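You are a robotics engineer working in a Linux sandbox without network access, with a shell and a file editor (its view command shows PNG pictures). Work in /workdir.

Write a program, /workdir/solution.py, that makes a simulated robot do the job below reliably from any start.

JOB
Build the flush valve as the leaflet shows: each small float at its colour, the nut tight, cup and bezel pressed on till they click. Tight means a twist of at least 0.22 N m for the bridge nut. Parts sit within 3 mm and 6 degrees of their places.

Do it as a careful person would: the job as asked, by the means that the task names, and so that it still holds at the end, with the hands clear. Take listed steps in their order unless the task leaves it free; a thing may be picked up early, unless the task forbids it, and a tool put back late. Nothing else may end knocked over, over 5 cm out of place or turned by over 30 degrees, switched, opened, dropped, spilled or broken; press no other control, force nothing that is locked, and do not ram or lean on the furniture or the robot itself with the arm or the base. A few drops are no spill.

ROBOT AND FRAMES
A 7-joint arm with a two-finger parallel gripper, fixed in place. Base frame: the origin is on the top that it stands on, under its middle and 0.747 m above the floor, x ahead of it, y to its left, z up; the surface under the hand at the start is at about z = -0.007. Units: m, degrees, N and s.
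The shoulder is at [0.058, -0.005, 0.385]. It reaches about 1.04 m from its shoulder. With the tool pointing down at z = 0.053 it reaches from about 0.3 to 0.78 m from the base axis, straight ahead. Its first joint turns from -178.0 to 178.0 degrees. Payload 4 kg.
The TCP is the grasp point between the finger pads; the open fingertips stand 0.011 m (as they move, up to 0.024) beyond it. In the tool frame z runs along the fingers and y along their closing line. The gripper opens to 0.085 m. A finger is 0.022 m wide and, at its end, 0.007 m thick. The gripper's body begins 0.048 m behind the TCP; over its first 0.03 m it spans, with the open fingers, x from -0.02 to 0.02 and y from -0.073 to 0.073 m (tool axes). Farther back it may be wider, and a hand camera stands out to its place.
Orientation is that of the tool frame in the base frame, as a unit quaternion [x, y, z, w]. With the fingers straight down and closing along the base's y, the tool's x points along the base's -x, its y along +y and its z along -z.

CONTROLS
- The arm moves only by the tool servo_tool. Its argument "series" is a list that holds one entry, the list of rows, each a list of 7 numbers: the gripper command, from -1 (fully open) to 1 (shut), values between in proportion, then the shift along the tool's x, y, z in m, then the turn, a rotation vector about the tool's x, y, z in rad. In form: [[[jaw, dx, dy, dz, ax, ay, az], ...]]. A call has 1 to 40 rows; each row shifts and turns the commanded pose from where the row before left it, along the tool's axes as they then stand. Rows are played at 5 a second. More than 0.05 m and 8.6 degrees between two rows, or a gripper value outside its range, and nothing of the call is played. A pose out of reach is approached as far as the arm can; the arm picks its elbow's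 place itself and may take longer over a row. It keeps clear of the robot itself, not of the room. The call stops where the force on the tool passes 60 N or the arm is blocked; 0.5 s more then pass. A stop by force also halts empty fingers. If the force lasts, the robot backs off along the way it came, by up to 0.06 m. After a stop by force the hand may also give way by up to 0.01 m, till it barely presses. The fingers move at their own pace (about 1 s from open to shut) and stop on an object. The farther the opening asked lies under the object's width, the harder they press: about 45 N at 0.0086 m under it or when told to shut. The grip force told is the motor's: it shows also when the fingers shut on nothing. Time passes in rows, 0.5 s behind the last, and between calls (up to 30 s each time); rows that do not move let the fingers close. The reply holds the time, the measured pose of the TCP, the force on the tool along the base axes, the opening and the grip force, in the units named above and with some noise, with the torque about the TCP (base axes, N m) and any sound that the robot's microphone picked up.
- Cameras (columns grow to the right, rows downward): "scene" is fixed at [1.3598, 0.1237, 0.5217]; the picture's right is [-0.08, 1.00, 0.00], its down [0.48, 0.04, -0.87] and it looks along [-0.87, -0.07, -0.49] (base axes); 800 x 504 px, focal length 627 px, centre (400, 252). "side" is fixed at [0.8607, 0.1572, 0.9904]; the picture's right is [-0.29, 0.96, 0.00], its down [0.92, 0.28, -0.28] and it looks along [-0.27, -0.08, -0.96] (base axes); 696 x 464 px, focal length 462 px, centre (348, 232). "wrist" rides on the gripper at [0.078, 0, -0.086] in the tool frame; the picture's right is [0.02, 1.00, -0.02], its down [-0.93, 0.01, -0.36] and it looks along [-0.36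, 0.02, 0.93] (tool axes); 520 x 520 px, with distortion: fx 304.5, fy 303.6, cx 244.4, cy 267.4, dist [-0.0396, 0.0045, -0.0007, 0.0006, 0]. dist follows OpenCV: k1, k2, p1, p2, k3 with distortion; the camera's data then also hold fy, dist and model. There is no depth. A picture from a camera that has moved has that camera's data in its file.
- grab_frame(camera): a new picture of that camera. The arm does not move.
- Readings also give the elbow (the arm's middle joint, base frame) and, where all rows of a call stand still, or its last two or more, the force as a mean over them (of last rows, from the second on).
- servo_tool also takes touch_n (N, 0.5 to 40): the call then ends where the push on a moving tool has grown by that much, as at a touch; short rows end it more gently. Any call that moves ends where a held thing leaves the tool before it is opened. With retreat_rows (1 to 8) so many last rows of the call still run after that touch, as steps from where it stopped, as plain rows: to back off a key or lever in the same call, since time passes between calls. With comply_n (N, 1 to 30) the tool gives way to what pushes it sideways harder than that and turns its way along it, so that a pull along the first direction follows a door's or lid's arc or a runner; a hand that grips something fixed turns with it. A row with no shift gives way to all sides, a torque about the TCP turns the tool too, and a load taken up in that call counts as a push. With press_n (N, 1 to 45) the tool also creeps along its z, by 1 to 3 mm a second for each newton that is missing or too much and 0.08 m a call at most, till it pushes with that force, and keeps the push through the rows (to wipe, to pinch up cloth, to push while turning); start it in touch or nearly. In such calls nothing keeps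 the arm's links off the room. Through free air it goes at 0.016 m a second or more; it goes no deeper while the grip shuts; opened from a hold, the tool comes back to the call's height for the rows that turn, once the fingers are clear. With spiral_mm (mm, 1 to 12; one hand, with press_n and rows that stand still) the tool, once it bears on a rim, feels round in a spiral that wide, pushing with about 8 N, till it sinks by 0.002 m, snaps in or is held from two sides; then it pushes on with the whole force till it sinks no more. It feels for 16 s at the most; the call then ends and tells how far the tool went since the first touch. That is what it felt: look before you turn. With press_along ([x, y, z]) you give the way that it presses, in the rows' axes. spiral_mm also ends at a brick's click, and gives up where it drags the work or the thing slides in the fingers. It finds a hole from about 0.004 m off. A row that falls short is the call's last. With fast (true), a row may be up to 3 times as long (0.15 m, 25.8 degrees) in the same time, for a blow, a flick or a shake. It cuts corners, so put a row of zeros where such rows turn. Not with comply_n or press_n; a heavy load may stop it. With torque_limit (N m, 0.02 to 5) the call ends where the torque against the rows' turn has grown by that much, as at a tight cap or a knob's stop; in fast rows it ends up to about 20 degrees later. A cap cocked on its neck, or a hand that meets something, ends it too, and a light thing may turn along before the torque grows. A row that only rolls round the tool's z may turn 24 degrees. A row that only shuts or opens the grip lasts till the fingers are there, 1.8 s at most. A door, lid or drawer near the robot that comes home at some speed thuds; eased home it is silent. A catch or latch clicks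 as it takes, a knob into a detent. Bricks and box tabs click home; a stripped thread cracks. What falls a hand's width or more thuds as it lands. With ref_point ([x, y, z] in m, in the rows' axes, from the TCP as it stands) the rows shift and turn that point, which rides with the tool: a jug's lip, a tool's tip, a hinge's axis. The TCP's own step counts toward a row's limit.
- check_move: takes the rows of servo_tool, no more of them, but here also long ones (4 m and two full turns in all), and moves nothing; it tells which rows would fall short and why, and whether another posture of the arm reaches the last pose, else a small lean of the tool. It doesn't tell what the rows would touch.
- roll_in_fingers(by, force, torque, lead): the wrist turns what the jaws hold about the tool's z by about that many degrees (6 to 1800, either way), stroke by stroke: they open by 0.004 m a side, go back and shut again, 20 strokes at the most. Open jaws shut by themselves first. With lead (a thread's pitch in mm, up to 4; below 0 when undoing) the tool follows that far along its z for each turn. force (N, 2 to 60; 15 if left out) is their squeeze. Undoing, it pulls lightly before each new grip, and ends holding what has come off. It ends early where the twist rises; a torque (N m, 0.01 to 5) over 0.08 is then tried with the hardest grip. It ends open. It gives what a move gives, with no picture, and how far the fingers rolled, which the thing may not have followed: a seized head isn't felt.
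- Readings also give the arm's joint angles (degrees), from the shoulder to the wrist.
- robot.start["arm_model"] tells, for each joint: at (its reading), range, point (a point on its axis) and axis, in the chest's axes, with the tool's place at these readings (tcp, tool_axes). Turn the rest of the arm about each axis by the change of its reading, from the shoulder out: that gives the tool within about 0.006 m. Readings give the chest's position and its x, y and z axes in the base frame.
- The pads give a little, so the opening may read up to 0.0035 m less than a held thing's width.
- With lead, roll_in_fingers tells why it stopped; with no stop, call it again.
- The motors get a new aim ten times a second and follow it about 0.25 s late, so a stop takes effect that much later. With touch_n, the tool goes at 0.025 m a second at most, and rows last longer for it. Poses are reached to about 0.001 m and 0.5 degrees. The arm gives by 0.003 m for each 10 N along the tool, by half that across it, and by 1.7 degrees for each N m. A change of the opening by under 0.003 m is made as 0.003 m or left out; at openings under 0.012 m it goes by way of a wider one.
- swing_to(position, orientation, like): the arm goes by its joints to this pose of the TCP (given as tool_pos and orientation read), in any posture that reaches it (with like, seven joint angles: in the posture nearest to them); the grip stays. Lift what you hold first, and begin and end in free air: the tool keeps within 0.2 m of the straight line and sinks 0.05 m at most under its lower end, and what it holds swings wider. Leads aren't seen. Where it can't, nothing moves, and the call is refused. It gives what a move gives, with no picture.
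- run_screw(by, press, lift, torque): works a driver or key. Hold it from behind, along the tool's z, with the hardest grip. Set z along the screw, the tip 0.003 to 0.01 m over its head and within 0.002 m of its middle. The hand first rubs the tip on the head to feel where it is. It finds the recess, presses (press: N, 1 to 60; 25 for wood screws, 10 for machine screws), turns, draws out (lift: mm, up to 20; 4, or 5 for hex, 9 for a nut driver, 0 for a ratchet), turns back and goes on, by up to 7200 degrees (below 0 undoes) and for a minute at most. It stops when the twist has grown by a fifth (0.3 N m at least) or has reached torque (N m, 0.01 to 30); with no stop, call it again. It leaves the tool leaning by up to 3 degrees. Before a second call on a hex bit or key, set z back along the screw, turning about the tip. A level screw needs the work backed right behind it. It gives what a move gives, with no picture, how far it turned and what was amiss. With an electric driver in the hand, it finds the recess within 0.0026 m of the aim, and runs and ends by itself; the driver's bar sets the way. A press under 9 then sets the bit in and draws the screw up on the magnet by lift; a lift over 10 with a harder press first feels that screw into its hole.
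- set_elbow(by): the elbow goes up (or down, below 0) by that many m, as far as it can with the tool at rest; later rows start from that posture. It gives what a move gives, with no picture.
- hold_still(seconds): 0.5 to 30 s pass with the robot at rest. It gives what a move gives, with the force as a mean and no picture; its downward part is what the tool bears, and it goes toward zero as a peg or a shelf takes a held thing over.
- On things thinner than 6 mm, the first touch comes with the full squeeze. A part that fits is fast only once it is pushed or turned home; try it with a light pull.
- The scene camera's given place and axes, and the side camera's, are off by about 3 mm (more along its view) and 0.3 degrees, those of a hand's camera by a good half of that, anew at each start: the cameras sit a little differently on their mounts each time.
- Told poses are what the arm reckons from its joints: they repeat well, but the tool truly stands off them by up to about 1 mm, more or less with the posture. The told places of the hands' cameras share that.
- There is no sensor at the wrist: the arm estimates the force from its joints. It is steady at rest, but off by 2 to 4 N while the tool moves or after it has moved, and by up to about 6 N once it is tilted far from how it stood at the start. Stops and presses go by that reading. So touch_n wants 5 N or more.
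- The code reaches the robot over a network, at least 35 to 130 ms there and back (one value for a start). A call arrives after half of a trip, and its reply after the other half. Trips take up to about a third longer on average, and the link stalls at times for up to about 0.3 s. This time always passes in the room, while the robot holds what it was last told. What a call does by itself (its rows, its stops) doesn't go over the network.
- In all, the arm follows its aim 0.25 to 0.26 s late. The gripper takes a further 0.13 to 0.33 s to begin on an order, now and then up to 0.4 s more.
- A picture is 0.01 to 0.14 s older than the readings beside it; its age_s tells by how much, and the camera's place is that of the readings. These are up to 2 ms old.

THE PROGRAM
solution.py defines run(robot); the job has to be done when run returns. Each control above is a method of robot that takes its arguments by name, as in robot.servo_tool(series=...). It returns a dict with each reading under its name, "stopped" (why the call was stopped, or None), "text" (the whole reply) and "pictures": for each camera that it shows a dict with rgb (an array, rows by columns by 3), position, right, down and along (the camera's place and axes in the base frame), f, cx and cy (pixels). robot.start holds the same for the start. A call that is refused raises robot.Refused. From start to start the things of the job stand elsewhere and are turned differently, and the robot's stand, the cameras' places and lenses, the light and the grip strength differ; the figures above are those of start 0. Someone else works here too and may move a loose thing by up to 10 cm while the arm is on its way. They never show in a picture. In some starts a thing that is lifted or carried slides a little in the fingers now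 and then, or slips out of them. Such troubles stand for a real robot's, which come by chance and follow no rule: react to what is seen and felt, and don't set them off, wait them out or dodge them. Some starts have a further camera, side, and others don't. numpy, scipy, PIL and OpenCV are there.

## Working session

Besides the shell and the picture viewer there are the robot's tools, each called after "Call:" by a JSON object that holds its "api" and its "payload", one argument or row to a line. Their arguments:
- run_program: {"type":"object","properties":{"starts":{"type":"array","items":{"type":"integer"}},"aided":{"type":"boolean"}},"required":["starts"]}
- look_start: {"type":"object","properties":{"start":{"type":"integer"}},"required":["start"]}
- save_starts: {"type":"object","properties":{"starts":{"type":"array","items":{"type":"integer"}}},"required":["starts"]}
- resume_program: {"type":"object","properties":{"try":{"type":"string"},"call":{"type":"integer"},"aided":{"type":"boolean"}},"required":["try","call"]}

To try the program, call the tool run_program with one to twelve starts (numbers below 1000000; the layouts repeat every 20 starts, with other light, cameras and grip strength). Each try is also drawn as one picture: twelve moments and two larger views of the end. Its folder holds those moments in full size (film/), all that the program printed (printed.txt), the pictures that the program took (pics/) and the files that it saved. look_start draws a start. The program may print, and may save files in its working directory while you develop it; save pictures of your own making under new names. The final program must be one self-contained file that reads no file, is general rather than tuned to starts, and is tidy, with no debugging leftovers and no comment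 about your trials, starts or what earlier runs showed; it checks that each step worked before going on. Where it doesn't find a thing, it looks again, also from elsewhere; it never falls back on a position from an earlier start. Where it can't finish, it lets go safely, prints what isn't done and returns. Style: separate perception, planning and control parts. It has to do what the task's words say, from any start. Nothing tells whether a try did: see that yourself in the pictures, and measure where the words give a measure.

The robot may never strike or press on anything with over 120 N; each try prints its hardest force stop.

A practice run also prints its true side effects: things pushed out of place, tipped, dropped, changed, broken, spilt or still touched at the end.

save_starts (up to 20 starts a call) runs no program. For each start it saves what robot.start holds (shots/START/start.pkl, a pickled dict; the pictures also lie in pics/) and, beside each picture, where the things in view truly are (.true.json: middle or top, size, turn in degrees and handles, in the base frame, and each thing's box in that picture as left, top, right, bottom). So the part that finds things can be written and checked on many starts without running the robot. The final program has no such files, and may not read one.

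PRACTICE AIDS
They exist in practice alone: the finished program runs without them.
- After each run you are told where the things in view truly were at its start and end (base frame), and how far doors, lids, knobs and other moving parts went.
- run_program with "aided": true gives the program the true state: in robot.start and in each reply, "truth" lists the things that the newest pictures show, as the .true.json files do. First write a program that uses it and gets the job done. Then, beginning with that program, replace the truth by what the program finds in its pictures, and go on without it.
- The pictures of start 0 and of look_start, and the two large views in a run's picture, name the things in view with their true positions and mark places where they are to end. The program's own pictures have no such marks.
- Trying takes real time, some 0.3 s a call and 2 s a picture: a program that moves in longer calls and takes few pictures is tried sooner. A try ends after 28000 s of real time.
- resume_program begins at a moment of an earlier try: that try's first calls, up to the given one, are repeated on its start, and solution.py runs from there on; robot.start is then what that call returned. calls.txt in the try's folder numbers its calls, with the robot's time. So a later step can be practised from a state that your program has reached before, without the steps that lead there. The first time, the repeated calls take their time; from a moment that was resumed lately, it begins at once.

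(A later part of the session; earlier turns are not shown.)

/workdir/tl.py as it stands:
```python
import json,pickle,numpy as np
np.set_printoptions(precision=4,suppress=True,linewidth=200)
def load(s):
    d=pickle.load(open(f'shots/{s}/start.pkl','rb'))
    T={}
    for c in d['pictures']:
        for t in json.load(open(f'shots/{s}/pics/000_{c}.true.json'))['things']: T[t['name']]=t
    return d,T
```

View /workdir/v/sc2.png

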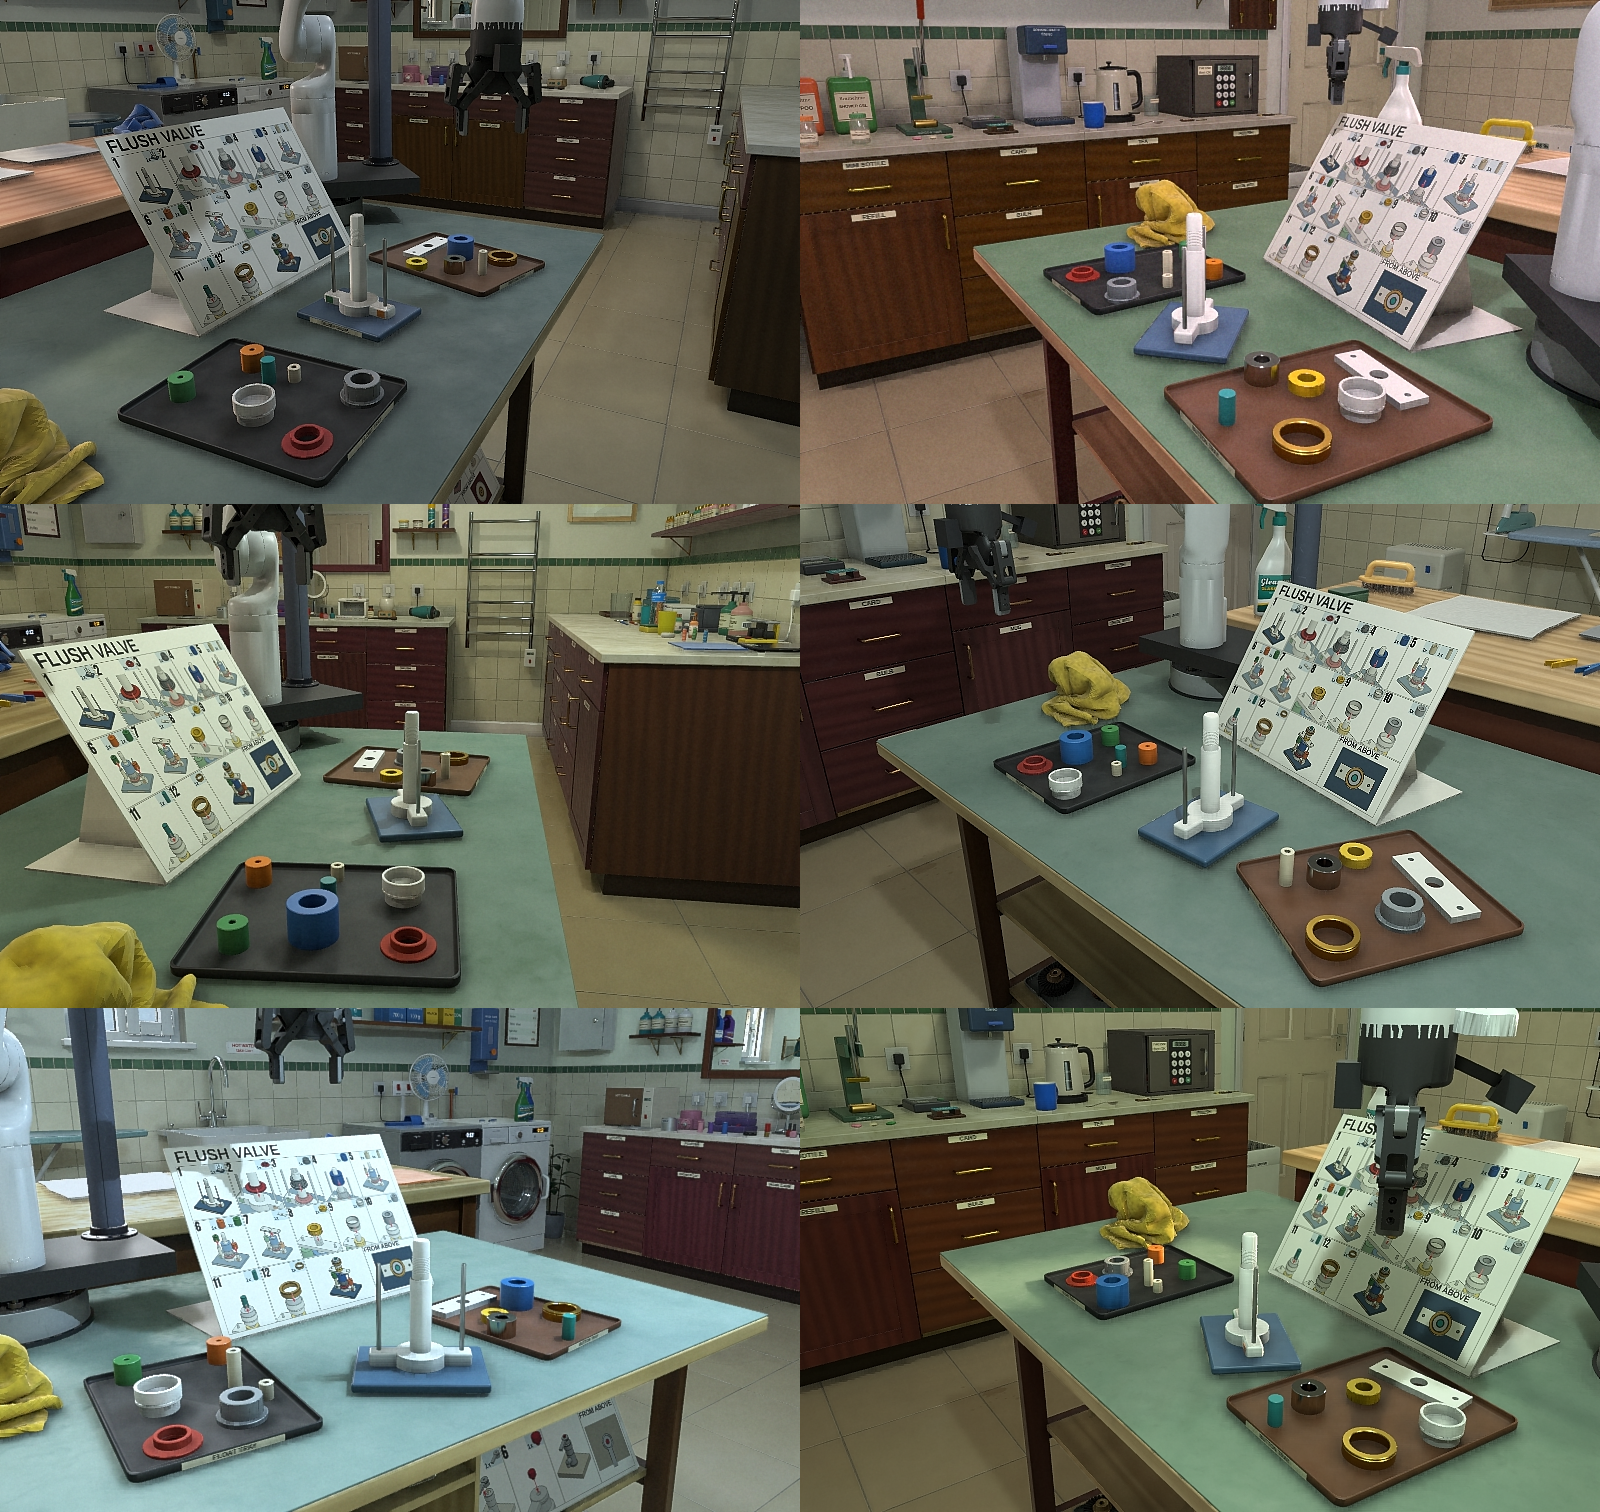

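```bash
cd /workdir; python3 -c "
from tl import *
from collections import defaultdict
S=defaultdict(list)
for s in range(20):
    d,T=load(s)
    if s>13: print(s,d['tool_pos'],len(T),[(c,p['f'],p['position'].round(2).tolist()) for c,p in d['pictures'].items()], T['flush valve body']['centre'])
    for n,t in T.items():
        if 'size' in t: S[n].append(t['size']+[t['tilt'],t['foot_top_z'][0]-T['flush valve body']['foot_top_z'][0]]+list(np.array(t['size'])/T['flush valve body']['size'][0]*0.160)+[np.hypot(*t['centre'][:2])])
        else: print(t)
for n in S:
    a=np.array(S[n])*1000; print(n,len(a),'tilt',a[:,3].max(),'foot',a[:,4].mean().round(1),'size',a.mean(0)[5:8].round(1),a.std(0)[5:8].round(1),'r',a[:,8].min().round(),a[:,8].max().round())
print(np.array(S['flush valve body'])[:,0]/.16)
for s in range(20):
    d,T=load(s); w=d['pictures']['wrist']
    from scipy.spatial.transform import Rotation as R
    M=R.from_quat(d['orientation']).as_matrix()
    print(s,M.T@(w['position']-d['tool_pos']),M.T@w['along'],w['f'],w['cx'],w['cy'],w['dist'][:2],d['joint angles'])
"
```

```text
{'name': 'yellow t-shirt', 'centre': [0.668, -0.551, 0.026], 'corners': [[0.701, -0.434, -0.003], [0.645, -0.441, -0.002], [0.606, -0.662, 0.002], [0.696, -0.656, -0.005]], 'top_z': 0.105, 'own_corners': [[0.615, -0.493, -0.005], [0.667, -0.543, -0.005], [0.623, -0.651, -0.005], [0.694, -0.46, -0.005]], 'lies_open': 0.2, 'neck': [0.703, -0.631, -0.001], 'box': [113, 218, 221, 300]}
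14 [0.4995, -0.214, 0.342] 16 [('scene', 635.6, [1.18, -0.61, 0.34]), ('wrist', 301.6, [0.42, -0.21, 0.42]), ('side', 556.5, [0.72, 0.18, 1.01])] [0.539, -0.024, 0.079]
15 [0.5735, 0.0418, 0.277] 16 [('scene', 686.0, [1.09, 0.97, 0.51]), ('wrist', 322.0, [0.49, 0.04, 0.36]), ('side', 551.1, [0.59, 0.37, 1.07])] [0.475, 0.409, 0.083]
{'name': 'yellow t-shirt', 'centre': [0.294, -0.106, 0.027], 'corners': [[0.395, -0.039, -0.001], [0.348, -0.007, -0.001], [0.175, -0.15, 0.003], [0.246, -0.204, -0.003]], 'top_z': 0.106, 'own_corners': [[0.291, -0.027, -0.003], [0.298, -0.099, -0.003], [0.194, -0.153, -0.004], [0.372, -0.054, -0.004]], 'lies_open': 0.2, 'neck': [0.269, -0.189, 0.0], 'box': [147, 0, 241, 115]}
16 [0.2727, 0.3698, 0.3622] 15 [('scene', 692.4, [1.15, -0.15, 0.36]), ('wrist', 351.1, [0.19, 0.37, 0.44]), ('side', 637.4, [0.92, 0.23, 1.3])] [0.519, 0.375, 0.081]
17 [0.3927, 0.2827, 0.2775] 15 [('scene', 677.7, [0.4, 0.86, 0.44]), ('wrist', 369.3, [0.32, 0.28, 0.36]), ('side', 637.4, [0.8, 0.36, 0.97])] [0.559, 0.048, 0.081]
18 [0.3988, 0.3104, 0.3435] 15 [('scene', 645.3, [1.37, -0.08, 0.35]), ('wrist', 304.1, [0.32, 0.31, 0.43]), ('side', 604.1, [0.5, -0.02, 1.04])] [0.507, 0.056, 0.07]
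19 [0.5865, -0.0921, 0.2574] 16 [('scene', 692.4, [1.13, 1.25, 0.69]), ('wrist', 320.6, [0.51, -0.09, 0.34]), ('side', 637.4, [0.8, 0.34, 1.03])] [0.389, 0.286, 0.071]
{'name': 'yellow t-shirt', 'centre': [0.266, -0.164, 0.024], 'corners': [[0.368, -0.096, -0.004], [0.321, -0.064, -0.004], [0.147, -0.207, 0.0], [0.219, -0.261, -0.006]], 'top_z': 0.103, 'own_corners': [[0.264, -0.084, -0.006], [0.271, -0.157, -0.006], [0.166, -0.209, -0.007], [0.345, -0.111, -0.007]], 'lies_open': 0.2, 'neck': [0.241, -0.246, -0.003], 'box': [0, 128, 93, 237]}
flush valve body 20 tilt 0.0 foot 0.0 size [160.  120.1 168. ] [0.  0.4 0.4] r 483.0 640.0
valve seal 20 tilt 0.0 foot 3.8 size [56.  56.  13.1] [0.3 0.3 0.3] r 471.0 895.0
valve piston 20 tilt 0.0 foot 3.8 size [53.9 53.9 25.9] [0.3 0.3 0.2] r 347.0 848.0
main float 20 tilt 0.0 foot 3.8 size [51.9 51.9 40.1] [0.3 0.3 0.3] r 359.0 831.0
long float stop 20 tilt 0.0 foot 3.8 size [16.1 16.1 46.1] [0.3 0.3 0.3] r 374.0 768.0
half flush float 20 tilt 0.0 foot 3.8 size [29.9 29.9 27.9] [0.3 0.3 0.3] r 319.0 780.0
short float stop 20 tilt 0.0 foot 3.8 size [16.1 16.1 20.1] [0.3 0.3 0.3] r 420.0 766.0
full flush float 20 tilt 0.0 foot 3.8 size [29.9 29.9 27.9] [0.3 0.3 0.3] r 317.0 816.0
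valve bridge 20 tilt 0.0 foot 3.8 size [123.9  38.1   8.9] [0.5 0.3 0.3] r 293.0 807.0
ring button 20 tilt 0.0 foot 3.8 size [40.4 40.4 25.9] [0.3 0.3 0.2] r 448.0 762.0
centre button 20 tilt 0.0 foot 3.8 size [17.5 17.5 33.9] [0.3 0.3 0.3] r 364.0 833.0
bridge nut 20 tilt 0.0 foot 3.8 size [40.1 40.1 14. ] [0.3 0.3 0.3] r 373.0 735.0
button cup 20 tilt 0.0 foot 3.8 size [48.  48.  29.9] [0.3 0.3 0.3] r 361.0 833.0
button bezel 20 tilt 0.0 foot 3.8 size [56.9 56.9 15. ] [0.3 0.3 0.3] r 442.0 877.0
flush valve leaflet 12 tilt 0.0 foot 0.0 size [426.8 196.1 269.3] [18.6  8.5 11.7] r 349.0 503.0
float tray 8 tilt 0.0 foot 0.0 size [213.7 277.1  12.1] [12.9 21.4  0.9] r 395.0 794.0
spray bottle 1 tilt 0.0 foot 110.0 size [109.   56.9 265. ] [0. 0. 0.] r 786.0 786.0
button tray 8 tilt 0.0 foot 0.0 size [217.1 293.1  12.4] [16.8 13.7  0.8] r 408.0 746.0
[0.9688 0.9312 1.0437 1.0188 0.9812 0.925  1.0125 0.95   1.0125 1.0063 1.0312 0.9625 0.9375 1.025  0.9625 1.0437 1.0437 0.9688 0.925  0.9375]
0 [ 0.0771  0.0007 -0.0852] [-0.3617  0.0239  0.932 ] 304.5 244.4 267.4 [-0.0396  0.0045] [-22.8, 28.9, 19.9, 83.3, -10.1, 69.6, -136.0]
1 [ 0.0731 -0.001  -0.0812] [-0.4187  0.0216  0.9079] 331.1 262.4 269.2 [-0.1023  0.0299] [14.7, 34.9, 50.5, 88.3, -28.0, 70.1, -139.6]
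2 [ 0.0754  0.006  -0.0844] [-0.3937 -0.0629  0.9172] 315.5 257.5 266.3 [-0.0551  0.0221] [-28.2, 41.7, -58.5, 86.8, 36.5, 72.1, 144.8]
3 [ 0.0789 -0.0011 -0.0816] [-0.4121 -0.0582  0.9093] 372.0 255.3 266.2 [-0.0863  0.0105] [-8.8, 33.5, -46.1, 80.3, 24.1, 76.4, 141.8]
4 [ 0.0759  0.0016 -0.0797] [-0.4893 -0.0578  0.8703] 354.5 246.3 269.1 [-0.0403  0.0139] [17.1, 29.0, -22.2, 93.2, 12.2, 60.2, 137.2]
5 [ 0.0742 -0.0033 -0.086 ] [-0.504  -0.0047  0.8637] 291.2 263.9 265.7 [-0.0777  0.0229] [-44.6, 43.7, -75.2, 94.4, 43.4, 76.6, 142.2]
6 [ 0.0814  0.0008 -0.0824] [-0.3633  0.0209  0.9314] 284.4 261.4 263.8 [-0.093   0.0322] [-55.4, 24.7, 3.7, 90.7, -1.7, 64.7, -120.5]
7 [ 0.0796 -0.0012 -0.0864] [-0.4129 -0.0088  0.9107] 352.6 250.5 261.4 [-0.1168  0.0366] [44.7, 27.8, -8.4, 101.6, 5.1, 50.9, 124.7]
8 [ 0.0779 -0.0029 -0.084 ] [-0.4303 -0.0367  0.902 ] 286.2 254.0 272.6 [-0.0436  0.0112] [9.7, 35.3, 42.6, 91.3, -25.9, 63.7, -140.7]
9 [ 0.075  -0.0008 -0.0851] [-0.3862 -0.0335  0.9218] 341.0 267.9 252.6 [-0.084   0.0255] [37.1, 21.2, -9.4, 95.6, 3.8, 63.4, 132.3]
10 [ 0.0824  0.0007 -0.084 ] [-0.3811  0.0683  0.922 ] 313.5 253.5 252.9 [-0.0821  0.0257] [-26.9, 37.0, -53.9, 83.0, 30.3, 75.1, 150.8]
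11 [ 0.0819 -0.0036 -0.0859] [-0.3564 -0.0039  0.9343] 303.7 260.0 266.3 [-0.0657  0.0263] [2.0, 29.7, -36.0, 92.0, 18.9, 64.4, 137.4]
12 [ 0.073  -0.002  -0.0818] [-0.4504 -0.0083  0.8928] 336.0 271.9 257.1 [-0.1082  0.0298] [8.9, 35.5, -28.2, 89.7, 18.6, 59.5, 137.9]
13 [ 0.0762 -0.001  -0.0792] [-0.3692 -0.0381  0.9287] 357.3 252.4 253.5 [-0.0798  0.0092] [-54.1, 32.4, 3.5, 84.0, -2.0, 63.8, -122.0]
14 [ 0.0768  0.0031 -0.0809] [-0.4517  0.0556  0.8905] 301.6 253.7 265.9 [-0.0813  0.0329] [-5.0, 29.4, 33.9, 83.5, -16.8, 72.1, -139.4]
15 [ 0.0807  0.0002 -0.0858] [-0.468  -0.0038  0.8837] 322.0 268.8 250.4 [-0.0714  0.0188] [-27.0, 49.3, -62.4, 82.1, 44.1, 74.9, 141.6]
16 [ 0.0789 -0.0044 -0.0815] [-0.4098  0.0591  0.9103] 351.1 253.5 252.9 [-0.0614  0.0079] [57.6, 18.5, -3.2, 92.4, 1.1, 69.1, 118.9]
17 [ 0.0735  0.0012 -0.0797] [-0.4648 -0.0011  0.8855] 369.3 254.1 257.3 [-0.1134  0.0277] [32.7, 25.6, -10.5, 99.4, 5.5, 55.4, 134.6]
18 [ 0.0751  0.0004 -0.0851] [-0.3607  0.0018  0.9326] 304.1 259.6 263.0 [-0.0723  0.0271] [36.1, 24.0, -9.3, 88.2, 4.1, 68.1, 133.8]
19 [ 0.0774  0.0038 -0.082 ] [-0.4296  0.0417  0.9022] 320.6 257.8 252.6 [-0.0679 -0.0032] [15.5, 43.7, 46.8, 82.0, -32.8, 68.3, -144.6]
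```

```bash
cd /workdir; cat > xlib.py <<'E'
import numpy as np, pickle, time
from scipy.spatial.transform import Rotation as Rot
np.set_printoptions(precision=4,suppress=True,linewidth=200)
def tool_frame(az, tilt=0.0):
    """az: heading of the tool's -x (camera sits behind); tilt>0 leans the fingers toward the heading (camera below)."""
    return Rot.from_euler('z',az,degrees=True).as_matrix()@Rot.from_euler('y',-tilt,degrees=True).as_matrix()@np.diag([-1.,1,-1])
class Arm:
    def __init__(s,robot):
        s.r=robot; s.last=robot.start; s.jaw=-1.; s.log=[]
        s.p=np.array(s.last['tool_pos']); s.R=Rot.from_quat(s.last['orientation']).as_matrix()
        s.truth={}
        s.note(robot.start)
    def note(s,r):
        for t in r.get('truth',[]) or []: s.truth[t['name']]=t
        if 'tool_pos' in r:
            s.last=r; s.p=np.array(r['tool_pos']); s.R=Rot.from_quat(r['orientation']).as_matrix()
        return r
    def rows(s,p,R,step=0.04,ang=8.):
        rv=Rot.from_matrix(s.R.T@R).as_rotvec(); d=np.array(p)-s.p
        n=max(1,int(np.ceil(max(np.linalg.norm(d)/step,np.degrees(np.linalg.norm(rv))/ang))))
        return [[s.jaw,*((s.R@Rot.from_rotvec(rv*i/n).as_matrix()).T@d/n),*(rv/n)] for i in range(n)]
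    def go(s,p,R=None,step=0.04,still=1,say=True,**k):
        R=s.R if R is None else R
        rows=s.rows(p,R,step)+[[s.jaw,0,0,0,0,0,0]]*still
        rows=[[float(x) for x in r] for r in rows]
        for i in range(0,len(rows),40):
            t=time.time(); r=s.note(s.r.servo_tool(series=[rows[i:i+40]],**k))
            if r['stopped']: break
        if say: print('go',np.array(p),'err mm',(s.p-p)*1000,'deg',np.degrees(Rot.from_matrix(s.R@R.T).as_rotvec()).round(2),r['stopped'],r['force'],r['joint angles'],r['time_s'],round(time.time()-t,1))
        return r
    def grip(s,w,n=1):
        s.jaw=float(np.clip(1-2*w/0.085,-1,1)); r=s.note(s.r.servo_tool(series=[[[s.jaw,0,0,0,0,0,0]]*n])); print('grip',w,r['gripper_width'],r['finger_force'],r['force'],r['time_s']); return r
    def pic(s,cam='wrist',tag=''):
        r=s.note(s.r.grab_frame(camera=cam)); P=dict(r['pictures'][cam]); P.update(tag=tag,cam=cam,p=s.p,R=s.R,width=s.last['gripper_width'],truth=dict(s.truth)); s.log.append(P); return r
    def save(s): pickle.dump(s.log,open('log.pkl','wb'))
    def look(s,target,az,tilt,dist):
        w=s.r.start['pictures']['wrist']; M=Rot.from_quat(s.r.start['orientation']).as_matrix()
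        c=M.T@(w['position']-s.r.start['tool_pos']); a=M.T@(w['along']-0.15*w['down'])
        R=tool_frame(az,tilt); return np.array(target)-R@(c+a*dist),R
E
cat > e1.py <<'E'
def run(robot):
    A=Arm(robot); T=A.truth
    import os; print(os.getcwd(), os.listdir('.'))
    b=np.array(T['flush valve body']['centre']); yaw=T['flush valve body']['yaw']
    r=A.go(A.p+[0,0,0.03]); print(r['text']); print(r.keys(), r['pictures'].keys())
    A.go([b[0],b[1],0.33])
    for az,tilt,d in [(0,0,0.3),(-40,20,0.22),(-40,40,0.2),(40,0,0.25),(90,0,0.25),(140,0,0.25),(140,20,0.22)]:
        p,R=A.look(b,az,tilt,d); A.go([*A.p[:2],0.25]); A.go([*p[:2],0.25],R); A.go(p,R); r=A.pic(tag='body')
    print(r['text'])
    A.pic('scene')
    A.go([*A.p[:2],0.28])
    for names,az in [(['bridge nut','ring button'],90),(['valve piston','button bezel'],30),(['long float stop','ring button'],30),(['half flush float','centre button'],30),(['button cup','valve seal'],-20),(['main float','short float stop'],0)]:
        c=np.mean([T[n]['centre'] for n in names],0)
        p,R=A.look(c,az,0 if c[0]<0.7 else 20,0.19); A.go([*A.p[:2],0.25]); A.go([*p[:2],0.25],R); A.go(p,R); r=A.pic(tag='parts')
    A.pic('scene')
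    A.go([*A.p[:2],0.28])
    A.save()
E
cat xlib.py e1.py > solution.py
```

```text
(no output)
```

Call:
{"api": "run_program", "payload": {
  "starts": [0],
  "aided": true
}}

```text
start 0: the program ran to its end; ended at 73 s after 58 calls; force stops 0; side effects: none; picture: runs/002_start0/film.png
truly, at the start (base frame, m): flush valve body middle [0.599, 0.032, 0.074], turned -130.0 degrees; valve seal middle [0.857, -0.123, 0.003], turned 142.0 degrees; valve piston middle [0.277, 0.209, 0.009], turned -69.0 degrees; main float middle [0.789, -0.04, 0.016], turned 149.0 degrees; long float stop middle [0.426, 0.266, 0.019], turned 138.0 degrees; half flush float middle [0.659, -0.186, 0.01], turned -45.0 degrees; short float stop middle [0.721, -0.121, 0.006], turned 167.0 degrees; full flush float middle [0.736, -0.255, 0.01], turned 147.0 degrees; valve bridge middle [0.276, 0.108, 0.001], turned -37.0 degrees; ring button middle [0.413, 0.193, 0.009], turned 120.0 degrees; centre button middle [0.722, -0.16, 0.013], turned -21.0 degrees; bridge nut middle [0.358, 0.118, 0.003], turned -59.0 degrees; button cup middle [0.789, -0.177, 0.011], turned 69.0 degrees; button bezel middle [0.339, 0.291, 0.004], turned -25.0 degrees; flush valve leaflet middle [0.408, -0.29, 0.125], turned 145.0 degrees
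truly, at the end (base frame, m): flush valve body middle [0.599, 0.032, 0.074], turned -130.0 degrees; valve seal middle [0.857, -0.123, 0.003], turned 142.0 degrees; valve piston middle [0.277, 0.209, 0.009], turned -69.0 degrees; main float middle [0.789, -0.04, 0.016], turned 149.0 degrees; long float stop middle [0.426, 0.266, 0.019], turned 138.0 degrees; half flush float middle [0.659, -0.186, 0.01], turned -45.0 degrees; short float stop middle [0.721, -0.121, 0.006], turned 167.0 degrees; full flush float middle [0.736, -0.255, 0.01], turned 147.0 degrees; valve bridge middle [0.276, 0.108, 0.001], turned -37.0 degrees; ring button middle [0.413, 0.193, 0.009], turned 120.0 degrees; centre button middle [0.722, -0.16, 0.013], turned -21.0 degrees; bridge nut middle [0.358, 0.118, 0.003], turned -59.0 degrees; button cup middle [0.789, -0.177, 0.011], turned 69.0 degrees; button bezel middle [0.339, 0.291, 0.004], turned -25.0 degrees; float tray middle [0.76, -0.167, -0.002], turned 142.0 degrees; flush valve leaflet middle [0.408, -0.29, 0.125], turned 145.0 degrees
go [0.39   0.1897 0.25  ] err mm [0.8 0.  0.4] deg [0.24 0.24 0.49] None [2.4, -0.7, 2.6] [81.5, 52.2, 91.2, 113.7, -54.2, 76.8, -61.3] 43.8 1.0
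go [0.3407 0.2632 0.25  ] err mm [-0.0115  0.4742 -0.6   ] deg [-0.27 -0.31  0.02] None [-0.7, -0.9, 0.9] [93.8, 65.0, 103.3, 113.3, -61.8, 91.0, -127.2] 46.3 1.5
go [0.3407 0.2632 0.1087] err mm [-0.5115  0.3742 -0.3999] deg [ 0.14 -0.08  0.02] None [0.8, -0.4, 3.3] [90.5, 78.3, 88.4, 120.5, -80.9, 82.8, -120.7] 48.0 1.0
go [0.3402 0.2636 0.25  ] err mm [ 0.5 -0.3  0.7] deg [0.11 0.03 0.  ] None [0.9, -0.1, 2.3] [93.5, 64.4, 103.1, 113.4, -61.8, 90.9, -126.9] 49.7 1.1
go [0.4522 0.2427 0.25  ] err mm [ 0.1885 -0.2258 -1.4   ] deg [0.13 0.39 0.02] None [2.0, -1.1, 2.0] [75.7, 65.4, 96.0, 98.6, -64.8, 92.1, -125.4] 51.3 1.1
go [0.4522 0.2427 0.1162] err mm [-0.4115 -0.3258  0.1001] deg [-0.08 -0.14  0.02] None [2.1, 0.5, 1.9] [74.7, 77.2, 85.8, 105.3, -78.7, 82.6, -120.6] 53.0 1.1
go [0.4518 0.2424 0.25  ] err mm [-0.1  0.5  0.6] deg [0.11 0.03 0.  ] None [0.1, -1.3, 1.7] [76.2, 65.2, 96.2, 98.9, -64.6, 91.7, -125.5] 54.7 1.2
go [ 0.7232 -0.1598  0.25  ] err mm [-0.5115 -1.5258  0.8   ] deg [-0.22 -0.06 -0.09] None [0.4, -0.2, 1.8] [2.6, 71.2, 79.8, 35.8, -70.8, 99.3, -116.9] 58.4 2.5
go [ 0.7232 -0.1598  0.1137] err mm [-0.7115  0.0742 -0.5998] deg [ 0.    0.   -0.09] None [0.7, 0.3, 1.1] [5.9, 80.9, 76.8, 45.7, -74.3, 87.1, -111.8] 60.0 1.4
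go [ 0.7225 -0.1597  0.25  ] err mm [ 0.5 -0.8  0.5] deg [0. 0. 0.] None [0.8, -0.4, 2.7] [2.4, 71.0, 79.1, 35.5, -70.2, 99.2, -117.2] 61.9 1.2
go [ 0.8193 -0.1539  0.25  ] err mm [-0.1315  0.0812 -0.3   ] deg [ 0.15 -0.02 -0.08] None [1.2, 0.6, 2.0] [9.4, 73.1, 84.1, 43.2, -79.0, 79.1, -165.9] 64.2 1.5
go [ 0.8193 -0.1539  0.115 ] err mm [-0.2315  0.6812  0.1127] deg [-0.3   0.06 -0.16] None [0.9, -0.6, 2.5] [11.7, 82.6, 78.9, 50.6, -83.4, 67.2, -160.9] 65.8 1.1
go [ 0.8191 -0.1532  0.25  ] err mm [ 0.5 -1.9 -0.1] deg [0.   0.11 0.11] None [1.2, 0.3, 1.6] [9.4, 73.2, 84.3, 43.0, -78.8, 79.0, -166.0] 67.6 1.0
go [ 0.7529 -0.0854  0.25  ] err mm [-1.3802  1.5019  0.2   ] deg [ 0.36 -0.04 -0.05] None [1.8, -1.0, 2.5] [21.0, 62.6, 72.8, 69.7, -72.9, 71.0, -134.0] 69.1 0.9
go [ 0.7529 -0.0854  0.119 ] err mm [ 1.2198 -1.5981 -0.1873] deg [-0.11 -0.15 -0.02] None [3.5, -0.1, 2.8] [20.3, 72.7, 66.6, 74.5, -82.8, 60.5, -126.3] 70.7 1.2
go [ 0.7541 -0.087   0.28  ] err mm [0.  0.9 0.8] deg [-0.11  0.   -0.02] None [1.0, 0.6, 2.0] [20.5, 60.7, 74.0, 66.6, -70.6, 73.5, -136.3] 72.8 1.3
```

```bash
cd /workdir; ls runs/002_start0 runs/002_start0/pics; head -60 runs/002_start0/printed.txt | cut -c1-300; cat > mont.py <<'E'
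import sys,cv2,numpy as np
def montage(ims,out,cols=3,scale=1.0):
    h=max(i.shape[0] for i in ims); w=max(i.shape[1] for i in ims)
    rows=(len(ims)+cols-1)//cols
    W=np.zeros((rows*h,cols*w,3),np.uint8)
    for k,i in enumerate(ims): W[k//cols*h:k//cols*h+i.shape[0],k%cols*w:k%cols*w+i.shape[1]]=i
    if scale!=1: W=cv2.resize(W,None,fx=scale,fy=scale,interpolation=cv2.INTER_CUBIC if scale>1 else cv2.INTER_AREA)
    cv2.imwrite(out,W[:,:,::-1])
if __name__=='__main__':
    ims=[]
    for f in sys.argv[3:]:
        i=np.ascontiguousarray(cv2.imread(f)[:,:,::-1]); cv2.putText(i,f.split('/')[-1][:-4],(4,14),0,0.5,(255,255,0),1); ims.append(i)
    montage(ims,'v/a.png',int(sys.argv[1]),float(sys.argv[2]))
E
python3 -c "
import pickle,mont
L=pickle.load(open('runs/002_start0/log.pkl','rb'))
mont.montage([p['rgb'] for p in L if p['tag']=='body'][:6],'v/a.png',3)
mont.montage([p['rgb'] for p in L if p['tag']=='parts'],'v/b.png',3)
"
```

```text
runs/002_start0:
calls.txt
film
film.png
log.pkl
pics
printed.txt
solution.py

runs/002_start0/pics:
000_scene.json
000_scene.png
000_side.json
000_side.png
000_wrist.json
000_wrist.png
007_wrist.json
007_wrist.png
012_wrist.json
012_wrist.png
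017_wrist.json
017_wrist.png
022_wrist.json
022_wrist.png
026_wrist.json
026_wrist.png
031_wrist.json
031_wrist.png
036_wrist.json
036_wrist.png
037_scene.json
037_scene.png
043_wrist.json
043_wrist.png
048_wrist.json
048_wrist.png
052_wrist.json
052_wrist.png
058_wrist.json
058_wrist.png
063_wrist.json
063_wrist.png
068_wrist.json
068_wrist.png
069_scene.json
069_scene.png
/workdir/runs/002_start0 ['.link', 'solution.py', 'printed.txt', 'pics']
go [ 0.4633 -0.2842  0.3623] err mm [-0.1 -0.2  0.1] deg [ 0.   -0.11  0.  ] None [1.4, -0.5, 1.0] [-22.6, 27.5, 20.5, 79.7, -9.7, 74.4, -136.4] 1.0 0.7
time_s: 1.0
tool_pos: [0.4632, -0.2844, 0.3624]
orientation: [0.0, 1.0, 0.0, 0.001]
force: [1.4, -0.5, 1.0]
moment: [0.04, 0.14, -0.03]
gripper_width: 0.0853
finger_force: 0.0
joint angles: [-22.6, 27.5, 20.5, 79.7, -9.7, 74.4, -136.4]
elbow: [0.2388, -0.081, 0.757]
joints allow a turn about the tool's z of: [80.0, -360.0]
chest position: [0.0, -0.0002, 0.3847]
chest axes: [[1.0, 0.0, 0.0], [0.0, 1.0, 0.0], [0.0, 0.0, 1.0]]
dict_keys(['stopped', 'text', 'time_s', 'tool_pos', 'orientation', 'force', 'moment', 'gripper_width', 'finger_force', 'joint angles', 'elbow', "joints allow a turn about the tool's z of", 'chest position', 'chest axes', 'truth', 'pictures']) dict_keys([])
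go [0.599 0.032 0.33 ] err mm [-0.2  0.1 -0.3] deg [0.   0.11 0.  ] None [1.6, 0.4, 1.9] [16.4, 35.5, 23.9, 73.1, -14.1, 74.3, -172.7] 4.4 2.2
go [0.5988 0.0321 0.25  ] err mm [0.  0.8 0.5] deg [0. 0. 0.] None [-0.6, 0.2, 1.7] [18.4, 40.4, 26.6, 80.7, -19.0, 63.3, -168.7] 6.4 1.2
go [0.6095 0.0247 0.25  ] err mm [ 0.6655 -0.1655 -0.5   ] deg [0. 0. 0.] None [-0.7, -0.3, 1.7] [17.0, 41.8, 26.5, 78.1, -19.3, 64.5, -168.0] 7.4 0.9
go [0.6095 0.0247 0.2847] err mm [-0.1345  0.3345  1.0055] deg [ 0.   -0.11  0.11] None [0.9, 0.5, 0.3] [17.4, 39.5, 27.4, 75.3, -18.3, 69.4, -168.9] 8.4 0.7
go [0.6094 0.025  0.25  ] err mm [-0.7 -0.4 -0.9] deg [ 0.    0.11 -0.11] None [0.7, -1.3, 2.0] [17.2, 41.8, 26.9, 78.5, -19.5, 64.4, -167.8] 9.6 0.7
go [0.5813 0.0396 0.25  ] err mm [1.0454 0.3748 1.2   ] deg [-0.03 -0.22 -0.02] None [1.4, -0.4, 2.8] [58.6, 66.7, 95.6, 101.7, -67.9, 70.3, -175.4] 11.7 1.5
go [0.5813 0.0396 0.2075] err mm [-0.9546 -0.1252 -0.8156] deg [ 0.05 -0.01 -0.03] None [1.5, -0.6, 3.1] [58.1, 69.7, 91.3, 104.6, -72.3, 66.3, -173.4] 13.0 1.0
go [0.5803 0.0395 0.25  ] err mm [ 0.1  0.  -0.1] deg [0. 0. 0.] None [1.2, -0.5, 2.4] [58.6, 66.6, 95.4, 102.0, -67.8, 70.2, -175.1] 14.3 0.9
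go [0.5597 0.0583 0.25  ] err mm [-0.0294  0.1356  0.2   ] deg [-0.24  0.13  0.06] None [2.2, 0.9, 2.4] [74.6, 83.4, 107.0, 116.1, -79.0, 62.1, -175.5] 15.8 1.0
go [0.5597 0.0583 0.1809] err mm [ 0.6706 -0.0644 -0.0792] deg [ 0.24 -0.16 -0.08] None [2.1, -0.5, 3.4] [74.6, 90.1, 99.7, 118.6, -88.9, 58.8, -175.1] 17.0 0.9
go [0.5604 0.0582 0.25  ] err mm [-0.6 -0.3  0.5] deg [0.2  0.04 0.16] None [2.1, 0.3, 1.1] [74.4, 83.0, 106.8, 116.4, -79.5, 62.0, -175.1] 18.4 0.9
go [0.6196 0.0411 0.25  ] err mm [ 0.4277  0.3688 -0.8   ] deg [-0.08  0.22 -0.23] None [0.1, 0.2, 2.2] [38.2, 64.7, 84.5, 76.2, -64.1, 91.2, -103.2] 21.4 2.0
go [0.6196 0.0411 0.2354] err mm [-0.1723  0.5688  0.8212] deg [ 0.04 -0.11  0.35] None [-0.1, -1.6, 1.2] [38.4, 65.4, 83.7, 77.5, -64.8, 89.6, -102.1] 22.5 0.7
go [0.6194 0.0417 0.25  ] err mm [-0.1 -0.2 -0.4] deg [-0.04  0.11 -0.  ] None [1.4, 0.4, 1.3] [38.3, 64.3, 84.1, 76.6, -63.7, 90.6, -102.7] 23.7 0.7
go [0.6052 0.0536 0.25  ] err mm [0.1713 0.2713 0.4   ] deg [-0.24 -0.08 -0.16] None [0.8, -1.3, 1.6] [40.4, 59.8, 78.2, 79.7, -58.0, 85.1, -55.5] 25.9 1.5
go [0.6052 0.0536 0.2354] err mm [ 0.2713 -0.2287 -0.3788] deg [-0.16  0.   -0.32] None [0.9, -0.8, 2.6] [40.3, 60.8, 77.3, 80.8, -58.8, 83.5, -55.0] 26.9 0.7
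go [0.6055 0.0534 0.25  ] err mm [-0.2  0.3  0.1] deg [-0.08 -0.08  0.  ] None [-0.6, -0.4, 1.2] [40.4, 59.5, 77.8, 79.8, -57.6, 84.6, -55.7] 28.1 0.8
go [0.5864 0.0507 0.25  ] err mm [-0.1352 -0.4742 -0.1   ] deg [0.23 0.28 0.27] None [1.2, -0.6, 3.3] [40.0, 53.7, 70.4, 83.9, -51.0, 78.5, -6.5] 30.3 1.7
go [0.5864 0.0507 0.2354] err mm [ 0.4648 -0.3742  0.2213] deg [ 0.32 -0.12  0.23] None [0.0, 0.5, 3.0] [40.0, 54.5, 69.5, 85.3, -52.0, 76.3, -5.8] 31.3 0.7
go [0.5869 0.0503 0.25  ] err mm [0.  0.3 0.2] deg [-0.15 -0.07 -0.  ] None [0.3, -1.4, 1.6] [40.1, 53.3, 70.0, 84.3, -50.8, 77.7, -6.7] 32.5 0.7
go [0.6167 0.0244 0.25  ] err mm [ 0.0546  0.2252 -0.2   ] deg [-0.12  0.15 -0.  ] None [0.0, -0.2, 2.2] [16.6, 61.9, 58.4, 54.7, -53.2, 103.6, -12.5] 33.9 1.0
go [0.6167 0.0244 0.2075] err mm [-0.3454  0.0252 -0.0156] deg [-0.01  0.11 -0.02] None [0.0, -1.9, 3.4] [17.4, 65.0, 58.7, 57.9, -55.3, 99.8, -10.1] 35.1 1.0
taken
go [0.6164 0.0244 0.28  ] err mm [ 0.4 -0.7  0.5] deg [-0.03 -0.35 -0.15] None [0.7, 0.4, 1.8] [16.3, 60.2, 60.2, 52.5, -53.6, 107.0, -13.5] 36.9 1.0
go [0.6168 0.0237 0.25  ] err mm [-0.3  0.5 -0.5] deg [0.06 0.1  0.11] None [0.9, -1.9, 2.9] [16.8, 61.9, 59.2, 55.3, -53.8, 103.6, -12.0] 38.0 0.7
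go [0.3904 0.1904 0.25  ] err mm [0.6982 0.2582 0.8   ] deg [ 0.16 -0.   -0.32] None [1.1, -0.8, 1.5] [81.5, 52.3, 91.5, 113.9, -54.5, 76.9, -61.7] 40.5 1.7
go [0.3904 0.1904 0.1082] err mm [-0.4018 -0.7418 -0.2999] deg [-0.24 -0.08 -0.16] None [-0.2, -1.9, 0.9] [75.1, 65.8, 75.4, 121.1, -75.2, 65.7, -50.6] 42.1 1.1
go [0.39   0.1897 0.25  ] err mm [0.8 0.  0.4] deg [0.24 0.24 0.49] None [2.4, -0.7, 2.6] [81.5, 52.2, 91.2, 113.7, -54.2, 76.8, -61.3] 43.8 1.0
go [0.3407 0.2632 0.25  ] err mm [-0.0115  0.4742 -0.6   ] deg [-0.27 -0.31  0.02] None [-0.7, -0.9, 0.9] [93.8, 65.0, 103.3, 113.3, -61.8, 91.0, -127.2] 46.3 1.5
go [0.3407 0.2632 0.1087] err mm [-0.5115  0.3742 -0.3999] deg [ 0.14 -0.08  0.02] None [0.8, -0.4, 3.3] [90.5, 78.3, 88.4, 120.5, -80.9, 82.8, -120.7] 48.0 1.0
go [0.3402 0.2636 0.25  ] err mm [ 0.5 -0.3  0.7] deg [0.11 0.03 0.  ] None [0.9, -0.1, 2.3] [93.5, 64.4, 103.1, 113.4, -61.8, 90.9, -126.9] 49.7 1.1
go [0.4522 0.2427 0.25  ] err mm [ 0.1885 -0.2258 -1.4   ] deg [0.13 0.39 0.02] None [2.0, -1.1, 2.0] [75.7, 65.4, 96.0, 98.6, -64.8, 92.1, -125.4] 51.3 1.1
go [0.4522 0.2427 0.1162] err mm [-0.4115 -0.3258  0.1001] deg [-0.08 -0.14  0.02] None [2.1, 0.5, 1.9] [74.7, 77.2, 85.8, 105.3, -78.7, 82.6, -120.6] 53.0 1.1
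go [0.4518 0.2424 0.25  ] err mm [-0.1  0.5  0.6] deg [0.11 0.03 0.  ] None [0.1, -1.3, 1.7] [76.2, 65.2, 96.2, 98.9, -64.6, 91.7, -125.5] 54.7 1.2
go [ 0.7232 -0.1598  0.25  ] err mm [-0.5115 -1.5258  0.8   ] deg [-0.22 -0.06 -0.09] None [0.4, -0.2, 1.8] [2.6, 71.2, 79.8, 35.8, -70.8, 99.3, -116.9] 58.4 2.5
go [ 0.7232 -0.1598  0.1137] err mm [-0.7115  0.0742 -0.5998] deg [ 0.    0.   -0.09] None [0.7, 0.3, 1.1] [5.9, 80.9, 76.8, 45.7, -74.3, 87.1, -111.8] 60.0 1.4
go [ 0.7225 -0.1597  0.25  ] err mm [ 0.5 -0.8  0.5] deg [0. 0. 0.] None [0.8, -0.4, 2.7] [2.4, 71.0, 79.1, 35.5, -70.2, 99.2, -117.2] 61.9 1.2
go [ 0.8193 -0.1539  0.25  ] err mm [-0.1315  0.0812 -0.3   ] deg [ 0.15 -0.02 -0.08] None [1.2, 0.6, 2.0] [9.4, 73.1, 84.1, 43.2, -79.0, 79.1, -165.9] 64.2 1.5
go [ 0.8193 -0.1539  0.115 ] err mm [-0.2315  0.6812  0.1127] deg [-0.3   0.06 -0.16] None [0.9, -0.6, 2.5] [11.7, 82.6, 78.9, 50.6, -83.4, 67.2, -160.9] 65.8 1.1
go [ 0.8191 -0.1532  0.25  ] err mm [ 0.5 -1.9 -0.1] deg [0.   0.11 0.11] None [1.2, 0.3, 1.6] [9.4, 73.2, 84.3, 43.0, -78.8, 79.0, -166.0] 67.6 1.0
go [ 0.7529 -0.0854  0.25  ] err mm [-1.3802  1.5019  0.2   ] deg [ 0.36 -0.04 -0.05] None [1.8, -1.0, 2.5] [21.0, 62.6, 72.8, 69.7, -72.9, 71.0, -134.0] 69.1 0.9
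go [ 0.7529 -0.0854  0.119 ] err mm [ 1.2198 -1.5981 -0.1873] deg [-0.11 -0.15 -0.02] None [3.5, -0.1, 2.8] [20.3, 72.7, 66.6, 74.5, -82.8, 60.5, -126.3] 70.7 1.2
go [ 0.7541 -0.087   0.28  ] err mm [0.  0.9 0.8] deg [-0.11  0.   -0.02] None [1.0, 0.6, 2.0] [20.5, 60.7, 74.0, 66.6, -70.6, 73.5, -136.3] 72.8 1.3
```

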